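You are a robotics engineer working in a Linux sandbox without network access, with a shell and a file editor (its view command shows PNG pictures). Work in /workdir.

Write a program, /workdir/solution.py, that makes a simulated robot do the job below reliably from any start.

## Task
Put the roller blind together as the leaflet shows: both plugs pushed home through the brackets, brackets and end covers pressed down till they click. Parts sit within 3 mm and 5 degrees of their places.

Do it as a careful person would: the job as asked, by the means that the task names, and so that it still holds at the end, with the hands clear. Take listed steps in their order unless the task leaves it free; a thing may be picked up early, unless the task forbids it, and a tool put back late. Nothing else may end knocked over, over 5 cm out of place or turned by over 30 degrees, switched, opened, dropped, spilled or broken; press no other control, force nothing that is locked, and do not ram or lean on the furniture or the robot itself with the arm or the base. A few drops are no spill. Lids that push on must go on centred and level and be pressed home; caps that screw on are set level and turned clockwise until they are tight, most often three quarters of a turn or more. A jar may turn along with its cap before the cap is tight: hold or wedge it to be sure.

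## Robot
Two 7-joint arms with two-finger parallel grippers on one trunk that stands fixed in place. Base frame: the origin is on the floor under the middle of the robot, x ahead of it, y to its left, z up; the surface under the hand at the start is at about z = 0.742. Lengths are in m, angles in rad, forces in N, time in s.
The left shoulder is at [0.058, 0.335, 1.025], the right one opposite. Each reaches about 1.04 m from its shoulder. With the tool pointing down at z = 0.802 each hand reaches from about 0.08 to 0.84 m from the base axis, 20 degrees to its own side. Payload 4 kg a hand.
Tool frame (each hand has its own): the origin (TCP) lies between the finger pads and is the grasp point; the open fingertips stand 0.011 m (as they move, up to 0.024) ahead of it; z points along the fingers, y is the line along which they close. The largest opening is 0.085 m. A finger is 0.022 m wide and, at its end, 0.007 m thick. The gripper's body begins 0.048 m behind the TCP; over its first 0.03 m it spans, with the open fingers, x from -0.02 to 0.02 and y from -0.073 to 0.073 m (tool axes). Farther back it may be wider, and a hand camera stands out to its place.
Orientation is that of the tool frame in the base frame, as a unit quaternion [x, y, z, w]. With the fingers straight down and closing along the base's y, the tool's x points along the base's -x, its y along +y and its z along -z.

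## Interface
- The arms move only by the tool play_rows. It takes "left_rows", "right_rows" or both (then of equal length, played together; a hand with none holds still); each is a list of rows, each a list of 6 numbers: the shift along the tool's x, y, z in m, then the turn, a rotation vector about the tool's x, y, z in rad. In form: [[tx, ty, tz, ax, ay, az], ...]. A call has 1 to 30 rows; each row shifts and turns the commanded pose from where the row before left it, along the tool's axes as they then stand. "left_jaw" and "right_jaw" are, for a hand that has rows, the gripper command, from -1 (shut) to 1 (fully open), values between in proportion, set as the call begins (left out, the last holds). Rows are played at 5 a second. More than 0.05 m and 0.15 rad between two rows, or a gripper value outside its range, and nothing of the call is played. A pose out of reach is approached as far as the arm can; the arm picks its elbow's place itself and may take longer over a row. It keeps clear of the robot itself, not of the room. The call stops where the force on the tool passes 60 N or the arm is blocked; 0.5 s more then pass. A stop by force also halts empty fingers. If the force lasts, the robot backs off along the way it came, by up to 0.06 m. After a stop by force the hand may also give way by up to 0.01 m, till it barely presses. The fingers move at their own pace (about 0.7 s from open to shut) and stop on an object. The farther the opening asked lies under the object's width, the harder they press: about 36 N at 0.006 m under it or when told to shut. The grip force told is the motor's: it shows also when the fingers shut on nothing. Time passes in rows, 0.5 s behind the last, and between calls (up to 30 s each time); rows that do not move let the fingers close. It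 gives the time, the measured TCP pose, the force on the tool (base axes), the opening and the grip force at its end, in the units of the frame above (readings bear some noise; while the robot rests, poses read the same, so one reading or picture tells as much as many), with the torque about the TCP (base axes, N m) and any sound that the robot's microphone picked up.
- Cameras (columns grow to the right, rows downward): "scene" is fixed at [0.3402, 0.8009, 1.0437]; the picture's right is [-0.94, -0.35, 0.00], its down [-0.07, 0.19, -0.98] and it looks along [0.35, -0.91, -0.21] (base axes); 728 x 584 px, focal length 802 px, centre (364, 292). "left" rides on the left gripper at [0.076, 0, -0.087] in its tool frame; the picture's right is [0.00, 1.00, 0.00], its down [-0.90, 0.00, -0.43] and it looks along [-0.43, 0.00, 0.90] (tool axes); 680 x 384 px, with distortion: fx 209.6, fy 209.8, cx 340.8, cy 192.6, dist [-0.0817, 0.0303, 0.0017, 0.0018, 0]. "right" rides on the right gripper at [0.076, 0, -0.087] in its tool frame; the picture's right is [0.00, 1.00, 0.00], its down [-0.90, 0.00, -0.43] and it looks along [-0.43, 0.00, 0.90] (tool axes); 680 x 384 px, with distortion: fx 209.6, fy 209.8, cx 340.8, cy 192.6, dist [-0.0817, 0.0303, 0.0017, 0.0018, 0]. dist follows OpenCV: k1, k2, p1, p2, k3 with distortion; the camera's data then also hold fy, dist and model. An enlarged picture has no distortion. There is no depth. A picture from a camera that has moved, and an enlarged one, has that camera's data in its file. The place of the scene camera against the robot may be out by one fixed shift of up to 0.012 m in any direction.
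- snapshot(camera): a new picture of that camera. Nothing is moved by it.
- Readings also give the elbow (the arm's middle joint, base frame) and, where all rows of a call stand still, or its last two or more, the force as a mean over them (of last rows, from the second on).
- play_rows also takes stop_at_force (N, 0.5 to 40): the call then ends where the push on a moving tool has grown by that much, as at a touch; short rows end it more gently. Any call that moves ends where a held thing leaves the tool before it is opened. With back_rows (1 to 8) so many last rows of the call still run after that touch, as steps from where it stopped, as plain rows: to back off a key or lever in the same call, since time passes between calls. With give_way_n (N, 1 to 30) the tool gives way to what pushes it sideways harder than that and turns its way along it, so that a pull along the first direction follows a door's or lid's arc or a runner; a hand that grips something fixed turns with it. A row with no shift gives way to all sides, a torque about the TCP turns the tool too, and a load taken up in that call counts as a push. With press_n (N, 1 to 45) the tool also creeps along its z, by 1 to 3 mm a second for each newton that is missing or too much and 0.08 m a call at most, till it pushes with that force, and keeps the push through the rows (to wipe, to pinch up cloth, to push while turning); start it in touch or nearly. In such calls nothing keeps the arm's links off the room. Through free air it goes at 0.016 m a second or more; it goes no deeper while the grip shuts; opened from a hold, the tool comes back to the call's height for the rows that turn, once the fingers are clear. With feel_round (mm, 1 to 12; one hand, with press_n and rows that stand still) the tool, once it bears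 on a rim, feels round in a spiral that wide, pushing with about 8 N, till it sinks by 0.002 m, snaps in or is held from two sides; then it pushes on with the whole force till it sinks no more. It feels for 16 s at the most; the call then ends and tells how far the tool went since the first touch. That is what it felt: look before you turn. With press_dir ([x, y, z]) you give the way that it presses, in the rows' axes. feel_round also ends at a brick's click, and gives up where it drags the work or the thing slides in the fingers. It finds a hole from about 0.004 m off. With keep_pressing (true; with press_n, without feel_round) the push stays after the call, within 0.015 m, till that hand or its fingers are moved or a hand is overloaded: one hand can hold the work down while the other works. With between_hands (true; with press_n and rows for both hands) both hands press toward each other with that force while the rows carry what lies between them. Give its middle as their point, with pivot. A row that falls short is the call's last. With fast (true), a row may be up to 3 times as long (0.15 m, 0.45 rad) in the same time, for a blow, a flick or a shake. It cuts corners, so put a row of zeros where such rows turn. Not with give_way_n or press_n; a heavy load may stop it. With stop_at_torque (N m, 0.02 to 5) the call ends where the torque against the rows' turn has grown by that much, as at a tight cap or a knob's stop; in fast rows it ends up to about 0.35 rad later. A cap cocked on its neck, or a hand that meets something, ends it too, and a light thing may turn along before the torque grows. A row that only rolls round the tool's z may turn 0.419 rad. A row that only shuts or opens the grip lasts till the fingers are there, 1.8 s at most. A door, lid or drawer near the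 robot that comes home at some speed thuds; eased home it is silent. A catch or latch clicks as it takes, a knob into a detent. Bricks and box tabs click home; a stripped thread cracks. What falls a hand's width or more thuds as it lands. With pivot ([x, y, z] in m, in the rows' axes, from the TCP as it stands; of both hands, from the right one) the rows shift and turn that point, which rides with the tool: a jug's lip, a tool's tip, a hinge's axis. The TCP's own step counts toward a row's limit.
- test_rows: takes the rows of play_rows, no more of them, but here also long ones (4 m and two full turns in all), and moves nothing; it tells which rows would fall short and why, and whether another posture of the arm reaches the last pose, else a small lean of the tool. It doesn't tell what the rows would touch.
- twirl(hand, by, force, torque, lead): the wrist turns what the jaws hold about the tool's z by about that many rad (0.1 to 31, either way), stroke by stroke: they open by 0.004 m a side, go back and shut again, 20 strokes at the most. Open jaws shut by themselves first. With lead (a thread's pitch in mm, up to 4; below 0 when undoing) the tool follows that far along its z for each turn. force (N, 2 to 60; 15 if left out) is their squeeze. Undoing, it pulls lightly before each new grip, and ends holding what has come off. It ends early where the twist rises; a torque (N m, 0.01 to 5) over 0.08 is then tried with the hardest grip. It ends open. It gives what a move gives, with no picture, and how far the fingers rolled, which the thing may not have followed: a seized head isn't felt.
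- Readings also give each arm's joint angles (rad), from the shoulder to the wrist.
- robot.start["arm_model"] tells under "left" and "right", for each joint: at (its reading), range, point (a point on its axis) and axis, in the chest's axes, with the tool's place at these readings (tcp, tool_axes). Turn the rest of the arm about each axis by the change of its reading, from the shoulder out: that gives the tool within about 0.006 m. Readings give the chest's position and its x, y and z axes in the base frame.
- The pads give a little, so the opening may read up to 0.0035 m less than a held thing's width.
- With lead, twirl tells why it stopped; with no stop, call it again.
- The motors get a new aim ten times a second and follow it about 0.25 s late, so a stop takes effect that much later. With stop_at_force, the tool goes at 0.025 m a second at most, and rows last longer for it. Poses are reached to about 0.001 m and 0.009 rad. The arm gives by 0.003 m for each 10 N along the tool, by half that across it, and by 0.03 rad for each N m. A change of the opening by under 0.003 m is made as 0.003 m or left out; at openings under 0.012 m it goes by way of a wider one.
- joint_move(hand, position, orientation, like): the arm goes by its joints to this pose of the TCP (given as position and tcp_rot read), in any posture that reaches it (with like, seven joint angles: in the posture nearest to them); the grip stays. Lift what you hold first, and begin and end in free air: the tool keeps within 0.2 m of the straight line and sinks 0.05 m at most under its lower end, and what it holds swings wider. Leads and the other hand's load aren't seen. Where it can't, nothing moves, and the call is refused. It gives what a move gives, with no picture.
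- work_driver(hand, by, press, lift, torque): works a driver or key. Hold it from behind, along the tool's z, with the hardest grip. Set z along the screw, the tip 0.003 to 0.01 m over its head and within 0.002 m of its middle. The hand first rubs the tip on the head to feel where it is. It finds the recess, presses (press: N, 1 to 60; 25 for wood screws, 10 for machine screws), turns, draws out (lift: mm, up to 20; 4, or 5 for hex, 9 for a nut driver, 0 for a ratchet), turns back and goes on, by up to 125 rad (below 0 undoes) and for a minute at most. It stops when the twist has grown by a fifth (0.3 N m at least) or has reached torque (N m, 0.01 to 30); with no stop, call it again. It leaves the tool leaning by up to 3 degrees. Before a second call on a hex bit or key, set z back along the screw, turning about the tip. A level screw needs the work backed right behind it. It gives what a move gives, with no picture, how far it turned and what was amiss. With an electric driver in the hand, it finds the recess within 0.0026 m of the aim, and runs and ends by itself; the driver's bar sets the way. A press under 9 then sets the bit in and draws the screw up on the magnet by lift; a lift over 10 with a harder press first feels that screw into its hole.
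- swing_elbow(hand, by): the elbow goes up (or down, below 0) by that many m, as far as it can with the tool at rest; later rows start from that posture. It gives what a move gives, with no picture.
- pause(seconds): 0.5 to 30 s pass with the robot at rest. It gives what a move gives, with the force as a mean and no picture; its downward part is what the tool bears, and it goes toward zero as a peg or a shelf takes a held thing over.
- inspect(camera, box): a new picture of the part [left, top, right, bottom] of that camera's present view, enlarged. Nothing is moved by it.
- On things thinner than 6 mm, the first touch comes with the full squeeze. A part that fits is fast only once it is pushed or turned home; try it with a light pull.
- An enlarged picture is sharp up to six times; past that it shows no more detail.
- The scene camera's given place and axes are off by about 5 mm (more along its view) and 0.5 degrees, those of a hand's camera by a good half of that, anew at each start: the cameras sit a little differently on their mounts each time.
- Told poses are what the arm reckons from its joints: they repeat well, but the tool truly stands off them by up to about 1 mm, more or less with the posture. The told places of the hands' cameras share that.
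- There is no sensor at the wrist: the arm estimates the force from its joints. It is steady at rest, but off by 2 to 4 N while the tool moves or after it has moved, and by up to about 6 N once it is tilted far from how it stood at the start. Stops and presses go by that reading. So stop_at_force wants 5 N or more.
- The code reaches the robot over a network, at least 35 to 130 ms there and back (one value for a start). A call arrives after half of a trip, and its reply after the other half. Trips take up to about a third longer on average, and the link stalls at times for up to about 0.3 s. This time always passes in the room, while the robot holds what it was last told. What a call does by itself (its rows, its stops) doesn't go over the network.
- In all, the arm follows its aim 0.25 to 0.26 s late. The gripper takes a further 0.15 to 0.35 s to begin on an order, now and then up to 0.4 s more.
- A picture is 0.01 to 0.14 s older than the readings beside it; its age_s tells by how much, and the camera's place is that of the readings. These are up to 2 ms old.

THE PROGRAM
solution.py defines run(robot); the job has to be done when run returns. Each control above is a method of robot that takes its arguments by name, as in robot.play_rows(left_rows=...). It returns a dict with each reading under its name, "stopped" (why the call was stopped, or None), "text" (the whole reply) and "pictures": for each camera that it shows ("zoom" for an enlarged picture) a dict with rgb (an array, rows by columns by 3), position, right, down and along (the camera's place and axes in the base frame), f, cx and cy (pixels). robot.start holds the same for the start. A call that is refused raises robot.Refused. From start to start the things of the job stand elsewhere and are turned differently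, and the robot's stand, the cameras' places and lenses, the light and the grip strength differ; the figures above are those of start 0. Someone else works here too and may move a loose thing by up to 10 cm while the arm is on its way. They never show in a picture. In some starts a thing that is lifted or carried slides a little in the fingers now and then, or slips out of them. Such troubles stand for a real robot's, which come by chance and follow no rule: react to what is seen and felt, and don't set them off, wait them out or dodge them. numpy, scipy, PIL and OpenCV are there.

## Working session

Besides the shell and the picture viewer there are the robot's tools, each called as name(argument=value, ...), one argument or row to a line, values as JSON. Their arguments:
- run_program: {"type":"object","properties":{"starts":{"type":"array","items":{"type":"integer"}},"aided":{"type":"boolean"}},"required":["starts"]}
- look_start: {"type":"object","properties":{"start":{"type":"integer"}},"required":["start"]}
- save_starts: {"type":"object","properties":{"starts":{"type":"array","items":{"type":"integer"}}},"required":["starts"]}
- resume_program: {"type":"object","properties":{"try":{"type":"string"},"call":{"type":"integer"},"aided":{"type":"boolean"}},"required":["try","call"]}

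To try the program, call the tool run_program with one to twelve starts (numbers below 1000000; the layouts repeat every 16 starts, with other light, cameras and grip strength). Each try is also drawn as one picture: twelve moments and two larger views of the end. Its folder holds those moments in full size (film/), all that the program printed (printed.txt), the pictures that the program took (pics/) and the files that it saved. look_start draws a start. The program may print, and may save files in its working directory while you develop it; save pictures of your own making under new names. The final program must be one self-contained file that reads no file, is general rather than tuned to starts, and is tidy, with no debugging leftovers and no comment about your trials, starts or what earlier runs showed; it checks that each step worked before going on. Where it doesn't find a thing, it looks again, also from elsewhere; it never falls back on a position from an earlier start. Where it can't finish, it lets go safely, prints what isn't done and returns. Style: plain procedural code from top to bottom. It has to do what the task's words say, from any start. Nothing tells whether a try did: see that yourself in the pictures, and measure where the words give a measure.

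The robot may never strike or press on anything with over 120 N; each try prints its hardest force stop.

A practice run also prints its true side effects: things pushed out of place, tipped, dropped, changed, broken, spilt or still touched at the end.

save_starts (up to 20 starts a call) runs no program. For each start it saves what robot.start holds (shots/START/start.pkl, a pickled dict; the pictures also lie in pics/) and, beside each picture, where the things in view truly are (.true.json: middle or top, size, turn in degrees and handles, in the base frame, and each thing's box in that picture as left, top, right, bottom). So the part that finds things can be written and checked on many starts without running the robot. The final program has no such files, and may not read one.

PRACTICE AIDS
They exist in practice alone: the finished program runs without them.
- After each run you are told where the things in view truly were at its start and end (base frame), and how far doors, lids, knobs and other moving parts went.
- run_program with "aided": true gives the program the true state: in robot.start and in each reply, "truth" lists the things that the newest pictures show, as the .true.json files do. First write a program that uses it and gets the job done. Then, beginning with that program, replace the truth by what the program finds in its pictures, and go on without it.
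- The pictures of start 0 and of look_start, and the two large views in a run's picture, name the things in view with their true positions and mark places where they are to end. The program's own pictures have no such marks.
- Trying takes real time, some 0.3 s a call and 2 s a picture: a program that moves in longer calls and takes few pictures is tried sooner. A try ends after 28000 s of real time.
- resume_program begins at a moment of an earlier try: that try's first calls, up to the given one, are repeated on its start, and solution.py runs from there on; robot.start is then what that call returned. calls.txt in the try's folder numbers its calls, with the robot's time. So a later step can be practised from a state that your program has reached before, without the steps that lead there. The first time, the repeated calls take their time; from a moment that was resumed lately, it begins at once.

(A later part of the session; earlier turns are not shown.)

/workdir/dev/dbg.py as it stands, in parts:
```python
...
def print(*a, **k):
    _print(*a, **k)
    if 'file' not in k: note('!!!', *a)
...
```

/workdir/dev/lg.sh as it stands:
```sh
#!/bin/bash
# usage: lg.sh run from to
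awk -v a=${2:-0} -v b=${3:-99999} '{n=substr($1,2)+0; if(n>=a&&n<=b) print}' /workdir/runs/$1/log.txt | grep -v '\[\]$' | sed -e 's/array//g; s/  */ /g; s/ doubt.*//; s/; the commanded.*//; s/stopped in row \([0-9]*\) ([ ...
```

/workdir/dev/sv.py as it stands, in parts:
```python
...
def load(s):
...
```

```bash
cd /workdir && cat src/e_find.py; for r in runs/041* runs/043* runs/044*; do echo $r $(grep -m2 "refind roller" $r/log.txt | cut -d' ' -f5- | cut -c1-90); done
```

```text
# ---------------------------------------------------------------- finding things on the table

CELL = 0.004
MAP = np.stack(np.meshgrid(np.arange(0.1, 1.1, CELL), np.arange(-0.6, 0.8, CELL), indexing="ij"), axis=-1)
ON_TABLE = [8 * MM, 8 * MM, 0.4 * MM, 0.5 * DEG, 0.5 * DEG, 10 * DEG]
LEANING = [8 * MM] * 3 + [15 * DEG] * 3


def add_edge_maps(view):
    """Gives a view the strength of its sharp edges, and that in each of eight directions."""
    across, down = (cv2.Sobel(view.image, cv2.CV_32F, *order, scale=1 / 8) for order in ((1, 0), (0, 1)))
    xx, yy, xy = (np.sum(a * b, axis=2) for a, b in ((across, across), (down, down), (across, down)))
    slope = np.sqrt(np.hypot(xx - yy, 2 * xy))
    sharp = np.maximum(slope - cv2.GaussianBlur(slope, (0, 0), 3), 0)
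    angle = np.arctan2(2 * xy, xx - yy) / 2
    grain = cv2.medianBlur(np.clip(slope * 2000, 0, 255).astype(np.uint8), 61) / np.float32(2000)
    least = np.clip(1.8 * grain, 0.016, 0.04 if state.lens[view.hand]["rgb"].mean() > 30 else 0.08)
    view.busy = cv2.dilate(np.float32(cv2.blur(sharp, (3, 3)) > least), np.ones((5, 5)))
    view.directed = np.array([sharp ** 2 / (sharp ** 2 + 0.025 ** 2) * np.cos(angle - k * np.pi / 8) ** 8 for k in range(8)])


def cells_of(points):
    return tuple(np.clip(((points[:, :2] - MAP[0, 0]) / CELL).round().astype(int), 0, np.array(MAP.shape[:2]) - 1).T)


def guess_heights(covered, known):
    """How high unknown things may stand on the covered cells: the wider, the higher, and behind the rail as high as the leaflet."""
    marks = np.zeros(covered.shape, bool)
    for item in known:
        marks[cells_of(apply(item.pose, item.form.points))] = True
    inward = ndimage.distance_transform_edt(covered & ~ndimage.binary_fill_holes(ndimage.binary_dilation(marks, iterations=3)), CELL)
    bulky = ndimage.distance_transform_edt(inward < 0.06, CELL) < 0.06
    behind = MAP[..., 0] > 0.6 if state.rail is None else (MAP - state.rail[:2, 3]) @ state.rail[:2, 1] > 0.05
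    return np.minimum(1.7 * inward + 4 * ndimage.distance_transform_edt(bulky, CELL), np.where(behind, 0.27, 0.05))


def map_table(views, known=()):
    """Marks the cells of the table that are bare and those on which something may lie, and takes the table's colour."""
    points = np.dstack([MAP, np.full(MAP.shape[:2], state.table)])
    seen, busy = np.zeros((2, *MAP.shape[:2]), bool)
    for view in views:
        where = pixels(view, apply(inv(camera_of(view)), points))
        inside = in_picture(view, where, 3)
        for solids, place, *_ in view.hiders + [(item.form.solids, item.pose) for item in known]:
            inside[inside] = ~hidden(apply(inv(place), points[inside]), apply(inv(place), camera_of(view)[:3, 3]), solids, 4 * MM)
        seen |= inside
        busy |= inside & (sample(view.busy, where) > 0.5)
    specks, _ = ndimage.label(busy, np.ones((3, 3)))
    busy &= np.bincount(specks.ravel())[specks] > 15
    patches, _ = ndimage.label(ndimage.binary_erosion(seen & ~busy, iterations=2))
    bare = ndimage.binary_dilation(patches == np.bincount(patches[patches > 0]).argmax(), iterations=2)
    hull = cv2.convexHull(np.argwhere(bare)[:, ::-1].astype(np.int32))
    top = cv2.fillConvexPoly(np.zeros(bare.shape, np.uint8), hull, 1)
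    state.taken = (cv2.dilate(top, np.ones((25, 25))) > 0) & ndimage.binary_dilation(~bare, iterations=3)
    state.bare = bare
    state.heights = guess_heights(~bare, known)
    for hand in {view.hand for view in views}:
        spots = [(view, pixels(view, apply(inv(camera_of(view)), points[ndimage.binary_erosion(bare, iterations=2)]))) for view in views if view.hand == hand]
        state.table_colour[hand] = np.median(np.vstack([sample(view.image, where[in_picture(view, where, 3)]) for view, where in spots]), axis=0)


def coloured(kind, view):
    """Where a view has a kind's colour. Colours count from the table's, blueness in steps from that to grey."""
    table = state.table_colour[view.hand]
    low, high = np.transpose(kind.colour)
    contrast = (cv2.blur(view.image, (3, 3)) - table) / [1, max(GREY_BLUENESS - table[1], 0.25), 1]
    return cv2.morphologyEx(np.all((contrast > low) & (contrast < high), axis=2).astype(np.float32), cv2.MORPH_OPEN, np.ones((3, 3)))


def lone_patches(mask, view, radius):
    """The patches of a mask that are about as large as a part."""
    _, labels, sizes, _ = cv2.connectedComponentsWithStats(mask.astype(np.uint8))
    extent = sizes[:, 2:4].max(axis=1) / view.f * (camera_of(view)[2, 3] - state.table)
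    return mask * ((extent > 0.8 * radius) & (extent < 5 * radius))[labels]


def colour_contrast(kind, item, views):
    """How much more of a kind's colour there is just inside a body's silhouette than outside it."""
    found = [np.zeros(3)]
    for view in views:
        edge = outline(item.form, item.pose, view, view.hiders)
        if edge.rim.any():
            step = edge.normals * view.f * MM / edge.seen[:, 2:]
            inside, outside = sample(coloured(kind, view), np.array([edge.where - 2 * step, edge.where + 4 * step]))
            found.append((inside - 0.7 * outside)[edge.rim])
    return np.concatenate(found).mean()


def resting(way, place, yaw):
    return frame(place, rot(yaw * Z)) @ way.pose


def on_table(places):
    return np.c_[places, np.full(len(places), state.table)]


def cells_near(place, distance):
    return np.linalg.norm(MAP - place[:2], axis=2) < distance


def spaced(weights, count):
    """So many indices, each standing for the same sum of weights."""
    sums = np.cumsum(weights)
    return np.searchsorted(sums, (np.arange(count) + 0.5) / count * sums[-1])


def stride(kind):
    """How many cells of the map lie between the places at which a kind is tried."""
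    return 1 if kind.radius < 0.1 else 3


def likely_places(kind, views, cells, lone=False):
    """The places among some cells of the map that have a kind's colour about them, if asked in a patch of its size."""
    every = stride(kind)
    places = on_table(MAP[::every, ::every][cells[::every, ::every]])
    likely = np.zeros(len(places), bool)
    for view in views if len(places) else []:
        mask = lone_patches(coloured(kind, view), view, kind.radius) if lone else coloured(kind, view)
        where = pixels(view, apply(inv(camera_of(view)), places + 0.02 * Z))
        likely |= in_picture(view, where, 0) & (sample(cv2.blur(mask, (int(0.09 * view.f),) * 2), where) > 0.08)
    return places[likely]


def outline_scores(way, yaws, places, views, maps):
    """How well a part's outline meets the edges and the colours in the views, at each yaw and place."""
    form = packed(way.form.rows[::1 + len(way.form.rows) // 1000 * 2], way.form.solids)
    sums = np.zeros((4, len(yaws), len(places)))
    tiles = np.unique(np.floor((places - places.min(axis=0)) / 0.2), axis=0, return_inverse=True)[1].ravel()
    for view, planes in zip(views, maps):
        to_camera = inv(camera_of(view))
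        near = in_picture(view, pixels(view, apply(to_camera, places + 0.02 * Z)), -np.ptp(form.points, axis=0).max() * view.f)
        for tile in np.unique(tiles[near]):
            members = np.flatnonzero(near & (tiles == tile))
            middle = places[members].mean(axis=0)
            offsets = ((places[members] - middle) @ to_camera[:3, :3].T).astype(np.float32)
            for k, yaw in enumerate(yaws):
                edge = outline(form, resting(way, middle, yaw), view)
                direction = np.round(np.arctan2(edge.normals[:, 1], edge.normals[:, 0]) * 8 / np.pi).astype(int) % 8
                weights = edge.lengths / np.sqrt(ndimage.uniform_filter1d(np.bincount(direction, edge.lengths, 8), 3, mode="wrap")[direction] + 1e-6)
                lines, rim = spaced(weights * np.where(edge.rim, 1, 0.4), 40), spaced(weights * edge.rim, 20)
                outward = np.c_[edge.normals[rim], np.zeros(20)] * MM
                points = np.r_[edge.seen[lines], edge.seen[rim] - 2 * outward, edge.seen[rim] + 6 * outward, edge.seen[rim]]
                plane = np.r_[direction[lines], np.repeat([8, 9, 10], 20)]
                spot = pixels(view, points[:, None].astype(np.float32) + offsets) + 1.5
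                column, row = np.moveaxis(np.clip(spot, 0, np.array(planes.shape[:0:-1]) - 1).astype(int), 2, 0)
                sums[:, k, members] += [part.mean(axis=0) for part in np.split(planes[plane[:, None], row, column], [40, 60, 80])]
    edges, inside, outside = sums[:3] / (sums[3] + 0.15)
    return edges * (inside - 0.7 * outside)


def candidates(kind, ways, views, places, count):
    """For each way to rest, so many poses at which a part's outline scores best. Gives score, way and pose, the best first."""
    if len(places) == 0:
        return []
    spacing, maps, found = stride(kind) * CELL, [], []
    for view in views:
        mask, slack = coloured(kind, view), np.ones((int(spacing * view.f / 0.7) * 2 + 1,) * 2)
        planes = [cv2.dilate(plane, slack) for plane in (*view.directed, mask)] + [cv2.erode(mask, slack), np.ones_like(mask)]
        maps.append(np.pad([cv2.blur(plane, (3, 3)) for plane in planes], ((0, 0), (1, 1), (1, 1))))
    for way in ways:
        yaws = np.linspace(0, way.turn, int(np.ceil(way.turn * kind.radius / (1.4 * spacing))), endpoint=False)
        scores = outline_scores(way, yaws, places, views, maps)
        for _ in range(count):
            k, j = np.unravel_index(scores.argmax(), scores.shape)
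            found.append((scores[k, j], way, resting(way, places[j], yaws[k])))
            turned = np.abs(wrap((yaws - yaws[k]) * FULL / way.turn)) * way.turn / FULL
            scores[np.ix_(turned < 0.5, np.linalg.norm(places - places[j], axis=1) < 3.8 * spacing)] = 0
    return sorted(found, key=lambda candidate: -candidate[0])


def search(kind, ways, views, places, count, spread=ON_TABLE):
    """Parts that rest in some ways at some places, as fitted to the views, each with its merit."""
    found = []
    for _, way, pose in candidates(kind, ways, views, places, count)[:4 * count]:
        part = fit([body(way.form, pose, spread)], views, stride(kind) * 3.8 * MM)
        in_view = min(part.length / (4 * kind.radius), 1)
        part.merit = (part.share * in_view) ** 2 * max(colour_contrast(kind, part, views), 0) ** 0.7
        found.append(part)
    for view in views:
        view.shift = SAME
    return found


def credit(name, place):
    """How much a find counts: more near where such a part was let go, less far off or where a close look has shown none."""
    near = np.exp(-np.sum((place - state.last_seen[name])[:2] ** 2) / 0.17 ** 2) if name in state.last_seen else 0
    far = np.linalg.norm(place[:2]) / 0.85 if state.rail is None else np.linalg.norm(place - state.rail[:3, 3]) / 0.45
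    return (0.4 + 0.6 / (1 + far ** 8) + 1.5 * near) * 0.3 ** sum(each == name and np.linalg.norm(place - spot) < 0.025 for each, spot in state.refuted)


def find_rail(views):
    """The assembly's pose, with x toward the robot's right. Once it has been seen from close by, it is sought there first."""
    way = rest(assembly(), RAIL_HEIGHT / MM, turn=HALF)
    way.pose = way.pose @ TURNED
    kind = Record(radius=0.2, colour=GREY_OR_BLUE if ("roller", 0) in on_rail() else GREY)
    spread = np.multiply(ON_TABLE, [1, 1, 1 if state.levels else 30, 1, 1, 1])
    for cells in [cells_near(state.rail[:3, 3], 0.12), state.taken] if state.levels else [state.taken]:
        found = search(kind, [way], views, likely_places(kind, views, cells), 8, spread)
        best = max(found, key=lambda rail: rail.merit * credit("rail", rail.pose[:3, 3]), default=Record(share=0))
        note('rail', [(round(r.share, 2), round(r.merit, 2), centre(r)[:2].round(2)) for r in sorted(found, key=lambda r: -r.merit)[:4]])
        if best.share > 0.55:
            return level(best.pose)
    raise Failed("the rail is not to be seen")


def sight_fingers(hand):
    """Shifts a camera's mount so that it sees the hand's own open fingers where they are. Tells whether it found them."""
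    view, pads = look(hand, tool(hand)[:3, 3], 0.036), Record(form=pads_shape(gap(hand)), pose=tool(hand))
    view.hiders = []
    for step in (4 * MM, 2 * MM):
        guesses = [body(pads.form, shifted(pads.pose, by), [0.01] * 3 + [1e-4] * 3) for by in itertools.product((-step, 0, step), repeat=3)]
        pads = max((fit([guess], [view], step) for guess in guesses), key=lambda item: item.share)
    note('fingers', hand, pads.share, show(inv(tool(hand)) @ pads.pose)); dump('fingers', view, [pads])
    if pads.share > 0.75:
        state.mount[hand] = state.mount[hand] @ frame((tool(hand) - pads.pose)[:3, 3] @ camera_of(view)[:3, :3])
    return pads.share > 0.75


def calibrate(hand):
    """Corrects a hand camera's mount from views of the fingers and of the rail's near end, and takes the table's height from them."""
    side, obstacles = SIDE[hand], known_points()
    end, flat = apply(state.rail, (-side * 0.17, 0, 0)), [0.01, 0.01, 0.01, 0.02 * DEG, 0.02 * DEG, 3 * DEG]
    park(OTHER[hand])
    travel(hand, viewpoint(hand, apply(state.rail, (-side * 0.08, 0, 0)), upright(0, 0.15), 0.33))
    sighted, views = sight_fingers(hand), [look(hand, state.rail[:3, 3], 0.14)]
    rail = fit([body(RAIL, state.rail, flat)], views, 6 * MM)
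    if rail.share < 0.55:
        state.refuted.append(("rail", state.rail[:3, 3]))
        raise Failed("the rail is not where it seemed to be")
    for yaw, lean, toward in ((side * 2.4, 0.35, 0), (side * 1.7, 0.25, -side * 1.5), (0, 0.1, 0), (-side * 1.7, 0.25, side * 1.5)):
        pose = viewpoint(hand, end, upright(yaw, lean, toward), 0.21)
        if effort(hand, pose, WIDEST, obstacles) < 3:
            travel(hand, pose)
            sighted = sighted or sight_fingers(hand)
            views.append(look(hand, end, 0.05))
    for start in (6 * MM, 2 * MM):
        rail = fit([body(RAIL, rail.pose, flat)], views, start, (0.2 if sighted else 3) * MM)
    note('calibrated', hand, len(views), rail.share, show(rail.pose), show(state.mount[hand]))
    if rail.share < 0.6:
        state.mount[hand] = SAME
        state.refuted.append(("rail", state.rail[:3, 3]))
        raise Failed("the rail is not where it was")
    state.rail, state.levels[hand] = level(rail.pose), rail.pose[2, 3] - RAIL_HEIGHT
    state.table = np.mean(list(state.levels.values()))


def wanted(name):
    """How many parts of a kind still lie loose."""
    held = state.grip is not None and state.grip.name == name
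    return sum(step[0] == name and step not in on_rail() for step in STEPS) - held


def loose_parts():
    return [part for name, parts in state.found.items() for part in parts[:wanted(name)]]


def find_parts(name, views):
    """The likely parts of a kind, best first, without doubles and without those that are fitted."""
    kind, parts, kept = KINDS[name], [], []
    for lone, near in ((True, False), (False, True), (False, False)):
        if sum(part.merit > 0.36 for part in kept) >= wanted(name):
            break
        focus = state.last_seen.get(name, centre(kept[0]) if kept else state.rail[:3, 3])
        cells = cells_near(focus, 0.15) if near else state.taken
        parts += search(kind, kind.rests, views, likely_places(kind, views, cells, lone), 4 * wanted(name))
        kept, taken = [], [centre(Record(form=KINDS[step[0]].form, pose=state.rail @ seat_of(*step))) for step in on_rail()]
        for part in parts:
            part.name, part.rank = name, part.merit * credit(name, centre(part))
        for part in sorted(parts, key=lambda part: -part.rank):
            if part.rank > 0.08 and all(np.linalg.norm(centre(part) - place) > 0.025 for place in taken):
                kept.append(part)
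                taken.append(centre(part))
    note(name, [(round(p.share, 2), round(p.merit, 2), round(p.rank, 2), centre(p)[:2].round(3)) for p in kept[:4]])
    return kept


def survey(names):
    """Looks over the table with both hands and finds the rail and loose parts. Each survey looks from other places."""
    aside = 0.04 * np.array([np.sin(2.4 * state.surveys), np.sin(1.5 * state.surveys), 0])
    state.surveys += 1
    views = []
    if tool("left")[1, 3] < 0.25:
        park("left")
    for hand in HANDS:
        jaws(hand, WIDEST)
    for x in (0.34, 0.52, 0.70):
        spots = {hand: np.array([x, y, state.table]) + aside for hand, y in (("right", -0.09), ("left", 0.35))}
        for hand, spot in spots.items():
            travel(hand, viewpoint(hand, spot, upright(0, 0.2), 0.36))
        views += [look(hand, spots[hand], 0.16) for hand in HANDS]
    for view in views:
        add_edge_maps(view)
    map_table(views)
    state.rail = find_rail(views)
    if len(state.levels) < 2:
        map_table(views, [Record(form=RAIL, pose=state.rail)])
        for hand in HANDS:
            if hand not in state.levels:
                calibrate(hand)
    map_table(views)
    state.found.update({name: find_parts(name, views) for name in names})
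    state.borne += [apply(state.rail, (x, 0, 0)) for x in (-0.2, 0.2)] + [centre(part) for part in loose_parts() if part.merit > 0.45]
    map_table(views, [Record(form=assembly(), pose=state.rail)] + loose_parts())
runs/041_start32 right 0.95 [-1.3 -0.1 -1.8][-0.1 0.3 -0.3] true[0.7 0.9 1.4] right 0.98 [1. 0.6 0.5][ 0.3 -0. 0.1] true[1.8 1.5 1.9]
runs/041_start33 left 0.94 [-0. -1.6 -1.9][0.6 0.1 0.1] true[ 0.9 -1.7 0. ] right 0.99 [-0.5 0.6 1.2][ 0.1 -0. -0.6] true[ 0.4 -1.2 1.2]
runs/041_start34 right 0.95 [-2.1 -0.1 -1.8][ 0.4 0.3 -0.2] true[-1. 1. -0.6] right 0.99 [1.3 0.5 1.2][ 0.2 -0. -0.2] true[0.3 1.5 0.6]
runs/041_start35 left 0.93 [-1. -1.7 -2.4][-0.3 0.5 0.2] true[ 0.3 -0.8 0.3] left 0.98 [ 0.1 -0.8 1. ][-0.1 -0. -0. ] true[ 0.4 -1.6 1.3]
runs/041_start38 right 0.96 [-2.3 0. -1.2][ 0.2 0.2 -0.1] true[-1.4 1.3 0.2] right 0.98 [1.1 0.4 0.7][ 0.2 -0. -0.1] true[-0.2 1.6 0.9]
runs/041_start39 left 0.94 [ 0.5 -1.3 -2.4][0.3 0.3 0.1] true[ 0.4 -0.3 -0.1] right 0.98 [-1.1 1. 1.7][-0. -0. -0.5] true[-0.7 0.7 1.6]
runs/041_start40 left 0.93 [ 0.9 -0.5 -0.8][ 0.5 -0.3 -0.3] true[ 1.2 -0.1 1.1] right 0.98 [-0.8 0.5 0.1][-0.4 -0.1 0.2] true[0.5 0.4 1.2]
runs/041_start42 left 0.94 [ 0.1 -0.9 -0.8][0.1 0.4 0. ] true[ 0.7 -0.6 0.4] left 0.98 [-0.1 -1. 1.8][0.1 0. 0.1] true[ 0.6 -1.6 2.2]
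runs/041_start43 left 0.27 [ 3.7 1.1 -0.6][0.1 0. 0.3] true[-293.8 202.6 9.9] right 0.84 [-0.9 2.6 0.6][ 1.6 -0.1 -0.4] true[-202.9 190.2 -7.9]
runs/041_start44 right 0.94 [-1.3 0.9 -0.9][-0.2 0.5 -0.3] true[0.4 1.6 0.7] right 0.99 [1.1 0.5 0.5][ 0.2 -0. 0.1] true[1.5 2. 1.2]
runs/043_start43 left 0.88 [1.7 2.3 0.8][-0.2 -0.1 0.2] true[4.1 2.8 6.3] right 0.92 [ 0.9 0.8 14.8][ 0.2 -0.2 -0.5] true[ 4.9 3.6 21.1]
runs/043_start48 right 0.92 [-2.9 -0.1 -2.6][-0.3 0.6 -0.5] true[-1.1 0.2 -1.1] right 0.98 [1.2 0.6 1.4][ 0.6 -0.1 0.2] true[0.1 0.9 0.3]
runs/043_start56 left 0.89 [ 0.8 -0.3 -0.5][ 0.6 -0.2 -0.2] true[2.6 0.3 0.6] right 0.98 [-1.7 0.4 0.2][-0.3 -0.1 -0. ] true[0.9 0.7 0.8]
runs/044_start49 left 0.90 [-1.8 -1.1 0.2][0.4 0.3 0.1] true[-0.7 -1.7 -3. ] right 0.89 [-1. -8.4 0.2][ 0.9 -0.8 -0.5] true[ -1.7 -10.1 -2.8]
runs/044_start50 right 0.89 [-1.6 0.3 0.2][0.3 0.4 0.1] true[ 0.4 -0.2 -2.7] right 0.95 [-1. -8.8 0.3][ 0.6 -0.7 -0.4] true[-0.6 -9. -2.5]
runs/044_start51 left 0.88 [ 0.1 -0.3 0.3][0.3 0.5 0.4] true[-0.3 -1.2 -2.5] left 0.80 [ 0. -15.6 0.2][ 1.1 0.2 -0.1] true[ -0.3 -16.9 -2.3]
runs/044_start53 right 0.88 [0.3 2.5 0.2][-0. 0.5 0. ] true[ 1.3 1.8 -2.3] right 0.81 [1.8 9.7 0.2][-1.1 -0.3 -0.1] true[ 3.1 11.5 -2.1]
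runs/044_start54 right 0.88 [-0.8 0.9 0.3][0.7 0.6 0.4] true[-1.9 -0.3 -2.4] right 0.81 [ 0.2 -7.5 0.1][ 1.6 -0.1 -0.2] true[-1.8 -7.9 -2.2]
runs/044_start55 left 0.86 [-1.6 1.3 0.3][-0.6 0.4 0.3] true[-0.6 0.7 -2.4] right 0.77 [ 0.9 12.1 0.1][-0.9 -0.3 -0.4] true[ 0.3 12.8 -2.2]
runs/044_start57 right 0.75 [-1.9 0.8 0.3][ 0.8 -0.5 -1.1] true[-0.9 0. -1.5] right 0.87 [-1.6 -8.1 0.2][ 0.6 -0.6 0.8] true[-2.5 -8. -1.3]
runs/044_start58 left 0.90 [-0.4 -1.9 0.2][ 0.5 0.4 -0.1] true[-0.6 -1.3 -3. ] left 0.89 [0.4 3. 0.2][-1.2 0.5 0.2] true[-0.2 1.7 -2.7]
runs/044_start60 right 0.87 [-0.8 0.4 0.2][0.2 0.6 0.1] true[ 0.2 0.5 -2.1] right 0.84 [-1.1 -8.7 0.1][ 1.4 -0.1 -0.1] true[-0.9 -8.1 -2. ]
runs/044_start61 right 0.78 [-1.5 -1.5 0.2][1.8 0.1 1. ] true[ 0.2 -1.4 -2.6] right 0.76 [-0.5 -6.5 0.1][ 0.4 -0.1 -0.6] true[-0.3 -7.9 -2.5]
runs/044_start62 left 0.91 [-1.3 0.5 0.2][-0.5 0.3 0.2] true[ 0.3 0.4 -2.1] right 0.78 [-1.6 12.2 0.2][-0.6 -0.1 -0.5] true[-1.3 12.7 -2. ]
runs/044_start63 left 0.86 [-1. -1.6 0.3][ 0.2 0.4 -0.1] true[ 0.5 -1.4 -1.8] right 0.85 [-0.1 -7.1 0.2][ 1.1 0. -0.6] true[ 0.4 -8.5 -1.6]
```

```bash
cd /workdir && python3 - <<'E'
import json,glob
import numpy as np
for s in range(0,64,5):
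    fs=glob.glob(f'shots/{s}/**/*.true.json',recursive=True)
    T={}
    for f in fs:
        d=json.load(open(f))
        d=d if isinstance(d,list) else d.get('things',d)
        for t in d: T[t['name']]=t
    if s==0:
        for n in T: print(n,{k:v for k,v in T[n].items() if k not in('name',)})
    r=[t for n,t in T.items() if n.endswith('roller')]; l=T.get('blind rail')
    if r and l: print(s, round((r[0]['centre'][2]-l['centre'][2])*1e3,1), r[0].get('size'), l.get('size'))
E
grep -E "calibrated|^\[[0-9]+ [0-9]+s\] roller" runs/044_start55/log.txt runs/041_start39/log.txt | cut -c1-220
```

```text
blind rail {'centre': [0.646, 0.036, 0.751], 'size': [0.4, 0.056, 0.018], 'yaw': -90.0, 'tilt': 0, 'foot_top_z': [0.742, 0.76], 'box': [133, 213, 326, 240]}
blind roller {'centre': [0.504, 0.071, 0.77], 'size': [0.342, 0.044, 0.044], 'yaw': -98.0, 'tilt': 0, 'foot_top_z': [0.748, 0.792], 'box': [116, 137, 326, 189]}
spring plug {'centre': [0.691, 0.341, 0.759], 'size': [0.067, 0.039, 0.039], 'yaw': -157.0, 'tilt': 13, 'foot_top_z': [0.732, 0.786], 'box': [366, 232, 391, 267]}
idle plug {'centre': [0.654, -0.238, 0.759], 'size': [0.04, 0.039, 0.039], 'yaw': -104.0, 'tilt': 18, 'foot_top_z': [0.732, 0.786], 'box': [81, 223, 120, 243]}
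blind bracket {'centre': [0.751, 0.168, 0.773], 'size': [0.006, 0.044, 0.054], 'yaw': -84.0, 'tilt': 0, 'foot_top_z': [0.746, 0.8], 'box': [290, 261, 301, 287]}
end cover {'centre': [0.731, -0.165, 0.755], 'size': [0.025, 0.051, 0.051], 'yaw': 45.0, 'tilt': 90, 'foot_top_z': [0.742, 0.767], 'box': [133, 243, 173, 275]}
plug rest {'centre': [0.561, 0.321, 0.75], 'size': [0.076, 0.036, 0.016], 'yaw': 87.0, 'tilt': 0, 'foot_top_z': [0.742, 0.758], 'box': [349, 178, 392, 201]}
roller rest {'centre': [0.504, 0.071, 0.748], 'size': [0.2, 0.04, 0.011], 'yaw': -98.0, 'tilt': 0, 'foot_top_z': [0.742, 0.753], 'box': [172, 140, 287, 160]}
backup power module {'centre': [0.505, -0.351, 0.761], 'size': [0.044, 0.044, 0.037], 'yaw': -93.0, 'tilt': 0, 'foot_top_z': [0.742, 0.779], 'box': [-114, 144, 17, 181]}
data module {'centre': [0.595, -0.356, 0.761], 'size': [0.044, 0.044, 0.037], 'yaw': -93.0, 'tilt': 0, 'foot_top_z': [0.742, 0.779], 'box': [-37, 195, 51, 226]}
switch module {'centre': [0.684, -0.362, 0.761], 'size': [0.044, 0.044, 0.037], 'yaw': -93.0, 'tilt': 0, 'foot_top_z': [0.742, 0.779], 'box': [10, 232, 76, 262]}
bracket rest {'centre': [0.748, 0.193, 0.748], 'size': [0.1, 0.056, 0.012], 'yaw': -84.0, 'tilt': 0, 'foot_top_z': [0.742, 0.754], 'box': [283, 251, 332, 278]}
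network module {'centre': [0.5, -0.431, 0.761], 'size': [0.044, 0.044, 0.037], 'yaw': -93.0, 'tilt': 0, 'foot_top_z': [0.742, 0.779], 'box': [-264, 132, -81, 177]}
0 19.0 [0.342, 0.044, 0.044] [0.4, 0.056, 0.018]
5 19.0 [0.342, 0.044, 0.044] [0.4, 0.056, 0.018]
10 19.0 [0.342, 0.044, 0.044] [0.4, 0.056, 0.018]
15 19.0 [0.342, 0.044, 0.044] [0.4, 0.056, 0.018]
20 13.0 [0.342, 0.044, 0.044] [0.4, 0.056, 0.018]
25 19.0 [0.342, 0.044, 0.044] [0.4, 0.056, 0.018]
30 19.0 [0.342, 0.044, 0.044] [0.4, 0.056, 0.018]
35 19.0 [0.342, 0.044, 0.044] [0.4, 0.056, 0.018]
40 19.0 [0.342, 0.044, 0.044] [0.4, 0.056, 0.018]
45 19.0 [0.342, 0.044, 0.044] [0.4, 0.056, 0.018]
50 19.0 [0.342, 0.044, 0.044] [0.4, 0.056, 0.018]
55 19.0 [0.342, 0.044, 0.044] [0.4, 0.056, 0.018]
60 19.0 [0.342, 0.044, 0.044] [0.4, 0.056, 0.018]
runs/044_start55/log.txt:[27 75s] calibrated left 5 0.94 [570.6 101.7 756.6] [-94.9   0.    0. ] [-0.4  0.2 -0.5] [-0.3  0.2 -0.2]
runs/044_start55/log.txt:[44 131s] calibrated right 5 0.92 [572.1 101.9 756.3] [-95.6  -0.    0. ] [ 1.3  0.1 -3.3] [ 0.4 -0.3  0.3]
runs/044_start55/log.txt:[44 131s] roller [(0.86, 0.68, 0.68, array([0.44, 0.11])), (0.6, 0.29, 0.29, array([0.44, 0.18])), (0.43, 0.13, 0.13, array([0.58, 0.13])), (0.35, 0.08, 0.08, array([0.57, 0.06]))]
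runs/044_start55/log.txt:[183 492s] roller [(0.91, 0.76, 1.9, array([0.44, 0.11])), (0.6, 0.27, 0.64, array([0.44, 0.18])), (0.48, 0.15, 0.26, array([0.58, 0.15])), (0.32, 0.06, 0.11, array([0.57, 0.1 ]))]
runs/044_start55/log.txt:[227 610s] roller [(0.86, 0.66, 1.65, array([0.43, 0.11])), (0.66, 0.29, 0.53, array([0.57, 0.1 ])), (0.45, 0.14, 0.24, array([0.56, 0.06])), (0.66, 0.22, 0.15, array([ 0.16, -0.11]))]
runs/044_start55/log.txt:[269 720s] roller [(0.86, 0.68, 1.69, array([0.43, 0.11])), (0.55, 0.21, 0.36, array([0.58, 0.14])), (0.43, 0.12, 0.19, array([0.57, 0.02])), (0.36, 0.09, 0.16, array([0.57, 0.1 ]))]
runs/044_start55/log.txt:[312 838s] roller [(0.85, 0.65, 1.62, array([0.44, 0.11])), (0.6, 0.28, 0.66, array([0.45, 0.18])), (0.58, 0.23, 0.41, array([0.57, 0.1 ])), (0.4, 0.1, 0.15, array([0.57, 0.02]))]
runs/044_start55/log.txt:[354 950s] roller [(0.9, 0.75, 1.86, array([0.44, 0.11])), (0.55, 0.21, 0.39, array([0.57, 0.1 ])), (0.44, 0.12, 0.21, array([0.57, 0.15])), (0.42, 0.12, 0.2, array([0.57, 0.06]))]
runs/044_start55/log.txt:[398 1064s] roller [(0.89, 0.72, 1.79, array([0.44, 0.11])), (0.59, 0.26, 0.59, array([0.45, 0.18])), (0.54, 0.23, 0.39, array([0.57, 0.06])), (0.54, 0.21, 0.38, array([0.58, 0.12]))]
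runs/044_start55/log.txt:[441 1183s] roller [(0.86, 0.67, 1.68, array([0.44, 0.11])), (0.65, 0.29, 0.54, array([0.57, 0.11])), (0.63, 0.25, 0.45, array([0.56, 0.06])), (0.38, 0.09, 0.16, array([0.57, 0.17]))]
runs/044_start55/log.txt:[483 1294s] roller [(0.87, 0.7, 1.74, array([0.44, 0.11])), (0.47, 0.14, 0.26, array([0.57, 0.1 ])), (0.47, 0.14, 0.24, array([0.58, 0.14])), (0.4, 0.11, 0.17, array([0.57, 0.01]))]
runs/044_start55/log.txt:[526 1410s] roller [(0.9, 0.75, 1.87, array([0.44, 0.11])), (0.47, 0.16, 0.28, array([0.58, 0.13])), (0.44, 0.13, 0.23, array([0.57, 0.09])), (0.53, 0.19, 0.19, array([0.82, 0.08]))]
runs/044_start55/log.txt:[570 1525s] roller [(0.89, 0.72, 1.79, array([0.44, 0.11])), (0.58, 0.23, 0.42, array([0.57, 0.11])), (0.45, 0.14, 0.24, array([0.56, 0.06])), (0.65, 0.22, 0.16, array([ 0.16, -0.08]))]
runs/044_start55/log.txt:[613 1638s] roller [(0.87, 0.69, 1.71, array([0.43, 0.11])), (0.57, 0.22, 0.38, array([0.58, 0.14])), (0.57, 0.23, 0.38, array([0.57, 0.05])), (0.55, 0.2, 0.36, array([0.57, 0.1 ]))]
runs/041_start39/log.txt:[26 68s] calibrated left 5 0.93 [571.  102.  757.3] [-94.9   0.    0. ] [-1.4 -2.3 -5.1] [-0.  -0.   0.4]
runs/041_start39/log.txt:[43 122s] calibrated right 5 0.91 [571.5 102.8 756.8] [-95.4  -0.    0. ] [-0.7  2.   1.9] [ 0.4 -0.5  0.6]
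runs/041_start39/log.txt:[43 122s] roller [(0.89, 0.72, 0.72, array([0.44, 0.12])), (0.41, 0.11, 0.11, array([0.57, 0.1 ])), (0.41, 0.1, 0.1, array([0.58, 0.15]))]
```

```bash
cd /workdir && ls runs/044_start55 | head -30; ls runs/044_start55/*refind* | head -8
```

```text
calls.txt
dbg_001_c016_fingers.jpg
dbg_002_c030_fingers.jpg
dbg_003_c048_refind.jpg
dbg_004_c054_refind.jpg
dbg_005_c066_fit.jpg
dbg_006_c066_fit.jpg
dbg_007_c073_fit.jpg
dbg_008_c073_fit.jpg
dbg_009_c092_fit.jpg
dbg_010_c092_fit.jpg
dbg_011_c097_refind.jpg
dbg_012_c103_refind.jpg
dbg_013_c115_fit.jpg
dbg_014_c115_fit.jpg
dbg_015_c122_fit.jpg
dbg_016_c122_fit.jpg
dbg_017_c140_fit.jpg
dbg_018_c140_fit.jpg
dbg_019_c143_refind.jpg
dbg_020_c148_refind.jpg
dbg_021_c160_fit.jpg
dbg_022_c160_fit.jpg
dbg_023_c187_refind.jpg
dbg_024_c193_refind.jpg
dbg_025_c205_fit.jpg
dbg_026_c205_fit.jpg
dbg_027_c230_refind.jpg
dbg_028_c235_refind.jpg
dbg_029_c247_fit.jpg
runs/044_start55/dbg_003_c048_refind.jpg
runs/044_start55/dbg_004_c054_refind.jpg
runs/044_start55/dbg_011_c097_refind.jpg
runs/044_start55/dbg_012_c103_refind.jpg
runs/044_start55/dbg_019_c143_refind.jpg
runs/044_start55/dbg_020_c148_refind.jpg
runs/044_start55/dbg_023_c187_refind.jpg
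runs/044_start55/dbg_024_c193_refind.jpg
```

```bash
cd /workdir && for s in 49 50 51 53 54 55 57 58 60 61 62 63; do echo "== $s"; grep -E '!!!|LOST|pop|thud' runs/044_start$s/log.txt | grep -v "roller has shifted\|between the brackets" | cut -c1-170 | head -8; done; echo; grep -h CARRY runs/044_start*/log.txt | awk '{print $0}' | sed 's/.*CARRY//' | awk '{for(i=1;i<=NF;i++) if($i=="out") print $(i+1), $0}' | sort -rn | head -12
```

```text
== 49
[1420 3307s] !!! Not fitted: roller, spring plug, idle plug, cover, cover
== 50
[895 1912s] LOST at [300.1 569.9 988.6] [  0.   -8.6 180. ] [ 591.4 -211.4  877.8] [ -69.6   13.1 -170.8] joint_move []
[895 1912s] !!! Trying again: the idle plug slipped out of the fingers
[949 2054s] LOST at [300.1 569.9 988.4] [  -0.    -8.5 -179.8] [667.2 -76.  857. ] [120.4  14.4 169.9] play_rows []
[949 2054s] !!! Trying again: the idle plug slipped out of the fingers
[978 2130s] LOST at [299.8 569.6 988.8] [ -0.1  -8.8 179.9] [654.3  -7.1 801.3] [ -75.9   14.5 -179.7] play_rows []
[978 2130s] !!! Trying again: the idle plug slipped out of the fingers
[1100 2406s] !!! Trying again: the fingers met something over the cover
== 51
[56 179s] LOST at [602.  424.4 834.5] [   1.3   -0.  -179.8] [ 299.9 -570.1  997.8] [  0.2  -8.5 179.8] play_rows []
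[56 179s] !!! Trying again: the bracket slipped out of the fingers
[638 1760s] !!! Not fitted: roller, spring plug, idle plug, cover, cover
== 53
[605 1503s] !!! Not fitted: roller, spring plug, idle plug, cover, cover
== 54
[740 1658s] !!! Trying again: no cover is to be seen
== 55
[634 1701s] !!! Not fitted: roller, spring plug, idle plug, cover, cover
== 57
[534 1170s] LOST at [300.1 569.8 987.2] [ -0.1  -8.8 179.8] [400.3  49.3 856.4] [  71.5   -2.3 -170.8] play_rows []
[534 1170s] !!! Trying again: the roller slipped out of the fingers
[865 1936s] !!! Not fitted: roller, spring plug, idle plug, cover, cover
== 58
[251 601s] LOST at [299.7 570.  987.3] [  0.2  -8.6 179.9] [495.   21.2 874.6] [ 58.4   3.1 177.9] joint_move []
[251 601s] !!! Trying again: the idle plug slipped out of the fingers
[345 801s] LOST at [625.1 264.2 842.4] [ -64.2  -51.6 -179.8] [ 299.8 -569.8  987. ] [   0.1   -8.8 -179.9] play_rows []
[345 801s] !!! Trying again: the cover slipped out of the fingers
== 60
[102 250s] LOST at [719.6 181.  873.7] [-34.5 -15.2 179.1] [ 300.3 -569.7  987. ] [  -0.1   -8.7 -179.9] play_rows []
[102 250s] !!! Trying again: the bracket slipped out of the fingers
[147 392s] !!! Trying again: the bracket did not stay where it was laid
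[1391 2873s] LOST at [300.  569.9 987.2] [  -0.1   -8.4 -180. ] [522.   89.9 848.2] [  79.9   -1.9 -170.6] play_rows []
[1391 2873s] !!! Trying again: the roller slipped out of the fingers
[1514 3103s] !!! Not fitted: roller, spring plug, idle plug, cover, cover
== 61
[617 1571s] !!! Not fitted: roller, spring plug, idle plug, cover, cover
== 62
[406 1001s] LOST at [699.6  81.2 789.6] [ 89.8   0.2 180. ] [ 300. -570.  987.] [  0.   -8.7 179.9] play_rows []
[406 1001s] !!! Trying again: the cover slipped out of the fingers
[497 1271s] LOST at [299.8 569.7 987. ] [  0.2  -8.7 180. ] [481.7 -22.4 969.1] [136.9  25.4 179.4] joint_move []
[497 1271s] !!! Trying again: the cover slipped out of the fingers
== 63
[100 268s] !!! Trying again: no bracket is to be seen
[1209 2806s] !!! Not fitted: roller, spring plug, idle plug, cover, cover

0.09  cover out 0.09 [0.74 0.2  0.99] high 0.25 legs 3
0.09  cover out 0.09 [0.32 0.08 0.89] high 0.25 legs 3
0.09  cover out 0.09 [ 0.45 -0.16  0.97] high 0.24 legs 2
0.06  spring plug out 0.06 [0.62 0.32 0.88] high 0.14 legs 1
0.06  spring plug out 0.06 [0.46 0.52 0.88] high 0.14 legs 1
0.05  spring plug out 0.05 [0.57 0.44 0.87] high 0.14 legs 1
0.05  idle plug out 0.05 [ 0.45 -0.14  0.98] high 0.24 legs 3
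0.05  cover out 0.05 [0.36 0.1  0.9 ] high 0.24 legs 3
0.05  bracket out 0.05 [0.6  0.42 0.87] high 0.14 legs 1
0.05  bracket out 0.05 [ 0.66 -0.22  0.87] high 0.24 legs 2
0.03  idle plug out 0.03 [ 0.56 -0.2   0.87] high 0.14 legs 1
0.03  cover out 0.03 [0.66 0.25 0.86] high 0.24 legs 2
```

```bash
cd /workdir && W=190 dev/lg.sh 044_start50 1085 1125 | head -30; echo ------; W=190 dev/lg.sh 044_start54 725 770 | head -30;  echo ------; W=190 dev/lg.sh 044_start63 40 125 | grep -v "fit \|held\|press\|lowered" | head -30; echo ------; W=190 dev/lg.sh 044_start60 100 190 | grep -v "fit \|held\|press\|lowered" | head -40
```

```text
[1088 2372s] fit 0.74 0.76 rail [ 0.2 -0. -0.7][-0. -0. -0.1] ERR rail [-0.1 -0.5 -1.1] part [-0.2 1.1 0.1] tilt 92
[1088 2372s] off seat [ 0.2 0.6 -0.4][-0.3 0.2 0. ] clicks 2
[1088 2372s] CHECKPOINT ('idle plug', 1)
[1091 2379s] refind cover right 0.77 [-2. 1.1 0.9][0.2 0.9 1.4] true[-0.9 0.4 0.5]
[1091 2379s] plan cover left [7] cost 1.44 [640. 80. 750.5] [90. 90. 0.]
[1097 2401s] refind cover left 0.91 [-0.1 -0.8 -0.5][-0.4 -1.2 -1.3] true[-1. -0.4 0. ]
[1100 2406s] down [ 1.9 0.2 10.9][ 0.9 -0.7 0.1] F [-1. -0.7 1.8] gap 70.0 stop4: touch
[1100 2406s] !!! Trying again: the fingers met something over the cover
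[1116 2441s] rail [(0.77, 0.39, ([0.52, 0.06])), (0.57, 0.22, ([0.52, 0.02])), (0.58, 0.21, ([0.52, 0.1 ])), (0.46, 0.12, ([0.52, 0.16]))]
[1116 2441s] cover [(0.88, 0.73, 0.73, ([0.69, 0.16])), (0.85, 0.64, 0.63, ([ 0.66, -0.14])), (0.66, 0.37, 0.22, ([ 0.55, -0.43])), (0.54, 0.22, 0.21, ([ 0.32, -0.1 ]))]
[1121 2470s] refind cover left 0.86 [-0.8 0.1 0.6][-0.2 0.3 0.1] true[ 0.5 -0.6 0.2]
[1121 2470s] plan cover left [3] cost 0.35 None
------
[727 1626s] fit 0.71 0.82 rail [ 0.2 -0.8 -0.7][-0. 0. 0.] ERR rail [ 1.9 -0.3 -0.6] part [-0.8 0.2 0. ] tilt 0
[727 1626s] off seat [-0.6 -0.2 0.5][ 0.1 -0.1 -0.9] clicks 3
[727 1626s] CHECKPOINT ('cover', -1)
[732 1643s] refind cover right 0.20 [-0.1 -4.5 0. ][ 0.2 -0.2 7.6] true[-10.9 80. -1.1]
[740 1658s] !!! Trying again: no cover is to be seen
[754 1695s] rail [(0.78, 0.43, ([0.6 , 0.03])), (0.54, 0.17, ([0.61, 0.08])), (0.52, 0.16, ([ 0.59, -0.01])), (0.45, 0.11, ([0.62, 0.14]))]
[754 1695s] cover [(0.89, 0.72, 0.69, ([ 0.74, -0.25])), (0.44, 0.12, 0.09, ([ 0.32, -0.31]))]
[758 1717s] refind cover right 0.88 [ 0.7 -0.4 0.8][-0.2 -0.1 -0.1] true[-0.6 -0.3 -0.4]
[758 1717s] plan cover right [3] cost 0.40 None
[760 1720s] RISK right room 0.055 low 0.055 arm 0.439 2 [ 731.7 -254.1 873.9] [ 19.6 -51.9 -179.9]
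[764 1732s] refind cover right 0.85 [-0.1 0.7 -0.8][0.1 0.4 0.3] true[-0.7 0.4 -1.1]
[766 1735s] down [0.1 0.7 0.4][0. 0.1 0.2] F [0.2 0.2 2. ] gap 70.3
[767 1737s] grip [0.1 0.5 0.7][0. 0.1 0.2] F [0.2 0. 2.1] gap 51.3
[770 1742s] CARRY cover out 0.09 [ 0.45 -0.16 0.97] high 0.24 legs 2
------
[48 129s] calibrated right 5 0.92 [562. 209.3 741.9] [-87.8 -0. 0. ] [-0.4 2.1 -1.4] [ 0.1 -0. 0.2]
[48 129s] bracket [(0.68, 0.37, 0.37, ([0.71, 0.25])), (0.76, 0.34, 0.34, ([0.49, 0.03])), (0.57, 0.28, 0.28, ([0.69, 0.29])), (0.55, 0.19, 0.14, ([ 0.7, -0.2]))]
[48 129s] roller [(0.85, 0.64, 0.64, ([0.44, 0.17])), (0.8, 0.4, 0.4, ([0.83, 0.2 ])), (0.76, 0.34, 0.33, ([0.84, 0.1 ])), (0.56, 0.21, 0.21, ([0.57, 0.19]))]
[48 129s] spring plug [(0.73, 0.52, 0.51, ([0.69, 0.47]))]
[48 129s] idle plug [(0.72, 0.47, 0.46, ([ 0.65, -0.07]))]
[48 129s] cover [(0.92, 0.82, 0.82, ([0.75, 0.04])), (0.89, 0.76, 0.76, ([0.67, 0.08])), (0.53, 0.2, 0.09, ([ 0.85, -0.35]))]
[52 172s] refind bracket left 0.80 [-0.5 -0.1 -0.1][ 0.4 -0.5 -1.2] true[1. 0.4 5.2]
[52 172s] plan bracket left [0] cost 0.04 None
[56 178s] refind bracket left 0.78 [-0.5 -0.5 0.1][-0.2 -0.2 0.2] true[ 0.4 -0. 5.3]
[58 182s] down [-0.6 -0.4 -0.2][ 0.2 0.2 -0.3] F [ 0.7 -0.2 2.4] gap 30.5
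[59 184s] grip [-0.6 -0.4 -0.1][ 0.2 0.2 -0.3] F [ 0.7 -0.2 2.6] gap 5.5
[61 187s] CARRY bracket out -0.01 [0.55 0.38 0.87] high 0.14 legs 1
[63 193s] VIEW right 3.1 [457.3 232.9 835.9] [ -30.5 11.5 -153.2]
[79 220s] [-0.02 -0.02 0.91]
[80 222s] * play_rows heard: snap
[81 224s] [-0.12 -0.02 -0.19]
[91 246s] off seat [ 0.1 -0.2 -0.2][ 0. -0.4 1. ] clicks 1
[91 246s] CHECKPOINT ('bracket', -1)
[94 257s] refind bracket right 0.35 [ 0.8 0.3 -0.1][-0.2 1.3 3. ] true[-192.9 -260.7 5.3]
[100 268s] !!! Trying again: no bracket is to be seen
[112 312s] rail [(0.71, 0.44, ([0.56, 0.21])), (0.52, 0.22, ([0.56, 0.26])), (0.49, 0.19, ([0.56, 0.13])), (0.46, 0.13, ([0.56, 0.31]))]
[112 312s] bracket [(0.68, 0.4, 0.4, ([0.69, 0.29]))]
[115 334s] refind bracket left 0.78 [-1.6 -0.8 -0.2][ 0.4 -0.3 -0.1] true[-0.4 -0.4 5.1]
[115 334s] plan bracket left [0] cost 0.05 None
[119 340s] refind bracket left 0.80 [0.6 0.2 0.1][-0.1 -0.1 -0. ] true[ 0.1 -0.1 5.2]
[121 344s] down [0.6 0.5 0.4][-0.1 -0.1 0.1] F [-0.7 -0.3 0.9] gap 30.5
[122 345s] grip [0.7 0.4 0.6][-0.1 -0.1 0.1] F [-0.6 -0.3 1.2] gap 5.5
[124 349s] CARRY bracket out -0.02 [0.57 0.03 0.87] high 0.14 legs 1
------
[100 244s] grip [-0. 0.7 0.8][-0.2 -0. -0. ] F [0.9 0. 1. ] gap 6.0
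[102 250s] !!! Trying again: the bracket slipped out of the fingers
[116 282s] rail [(0.71, 0.46, ([0.63, 0.09])), (0.52, 0.22, ([0.63, 0.12])), (0.48, 0.18, ([0.63, 0.04])), (0.44, 0.14, ([0.63, 0.2 ]))]
[116 282s] bracket [(0.43, 0.13, 0.29, ([0.79, 0.21])), (0.51, 0.17, 0.26, ([0.55, 0.15])), (0.38, 0.11, 0.24, ([0.78, 0.23])), (0.52, 0.14, 0.21, ([0.55, 0.23]))]
[120 313s] refind bracket left 0.28 [-0.8 1.9 -0.1][-0.1 0.7 -3. ] true[ 3.3 -1.6 -8.7]
[128 328s] examine bracket 0.78 0.57 L42 [782.8 196.1 748.7] [ -7.7 -65.3 -90.6] true[ 0.4 0.2 -0.4]
[128 328s] plan bracket left [] cost 5.07 [ 477.4 -158.2 749.3] [ -7.7 -65.3 -90.6]
[133 362s] refind bracket left 0.75 [-0.4 -0.4 1.3][ 1. -1. -0.3] true[ 0.1 -0.2 1.3]
[135 366s] down [-0.9 0.1 0.5][-0.1 -0.1 -0.2] F [0.2 0.1 1. ] gap 67.2
[136 368s] grip [-0.8 0. 1. ][-0.1 -0.1 -0.2] F [0.2 0.2 1. ] gap 54.0
[139 373s] CARRY bracket out 0.02 [0.78 0.22 0.88] high 0.14 legs 1
[142 387s] laid [-1.5 -0.7 1.3][0.1 0.2 0.3] F [ 0.5 -0.5 2.3] gap 54.0 stop27: touch
[147 392s] refind bracket left 0.48 [-4.2 -1.2 -0.8][-0.4 1.3 -1.2] true[ 1.2 -1.2 8.3]
[147 392s] !!! Trying again: the bracket did not stay where it was laid
[161 426s] rail [(0.91, 0.76, ([0.63, 0.09])), (0.74, 0.45, ([0.63, 0.12])), (0.73, 0.44, ([0.63, 0.04])), (0.59, 0.25, ([ 0.63, -0.01]))]
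[161 426s] bracket [(0.83, 0.59, 1.46, ([ 0.47, -0.14])), (0.57, 0.2, 0.12, ([ 0.25, -0.3 ]))]
[165 444s] refind bracket right 0.79 [ 0. 0.9 -0.4][-0.2 0.4 -0.3] true[-0.7 1.1 0. ]
[165 444s] plan bracket right [21] cost 1.65 [ 715.6 -151. 740.4] [ 30. -90. 0.]
[170 457s] refind bracket right 0.81 [ 0.6 -1.4 0.5][-0.1 -0. 0.4] true[-0.2 -0.3 0.5]
[172 461s] down [-0.7 -0.5 -0. ][0.2 0.2 0.1] F [-0.3 2.4 0.7] gap 62.4
[173 462s] grip [-0.6 -0.4 0.3][0.1 0. 0.1] F [0. 2.6 1.3] gap 43.9
[176 467s] CARRY bracket out 0.00 [ 0.47 -0.15 0.88] high 0.14 legs 1
[179 485s] laid [0. 0.2 0.7][-0.1 -0.2 0.1] F [-0.6 2.2 0.4] gap 43.9 stop28: touch
[184 490s] refind bracket right 0.74 [-0.6 0. 0.5][-0.2 0.2 -0.1] true[-0.9 -0.1 1.1]
[184 490s] plan bracket right [19] cost 0.18 None
[188 502s] refind bracket right 0.77 [-0.2 0.1 0.4][-0.1 0.3 -0. ] true[-1.1 0. 1.6]
[190 506s] down [0.9 0.2 0.1][-0.1 -0.3 -0.2] F [-0.4 1.1 -1.7] gap 61.9
```

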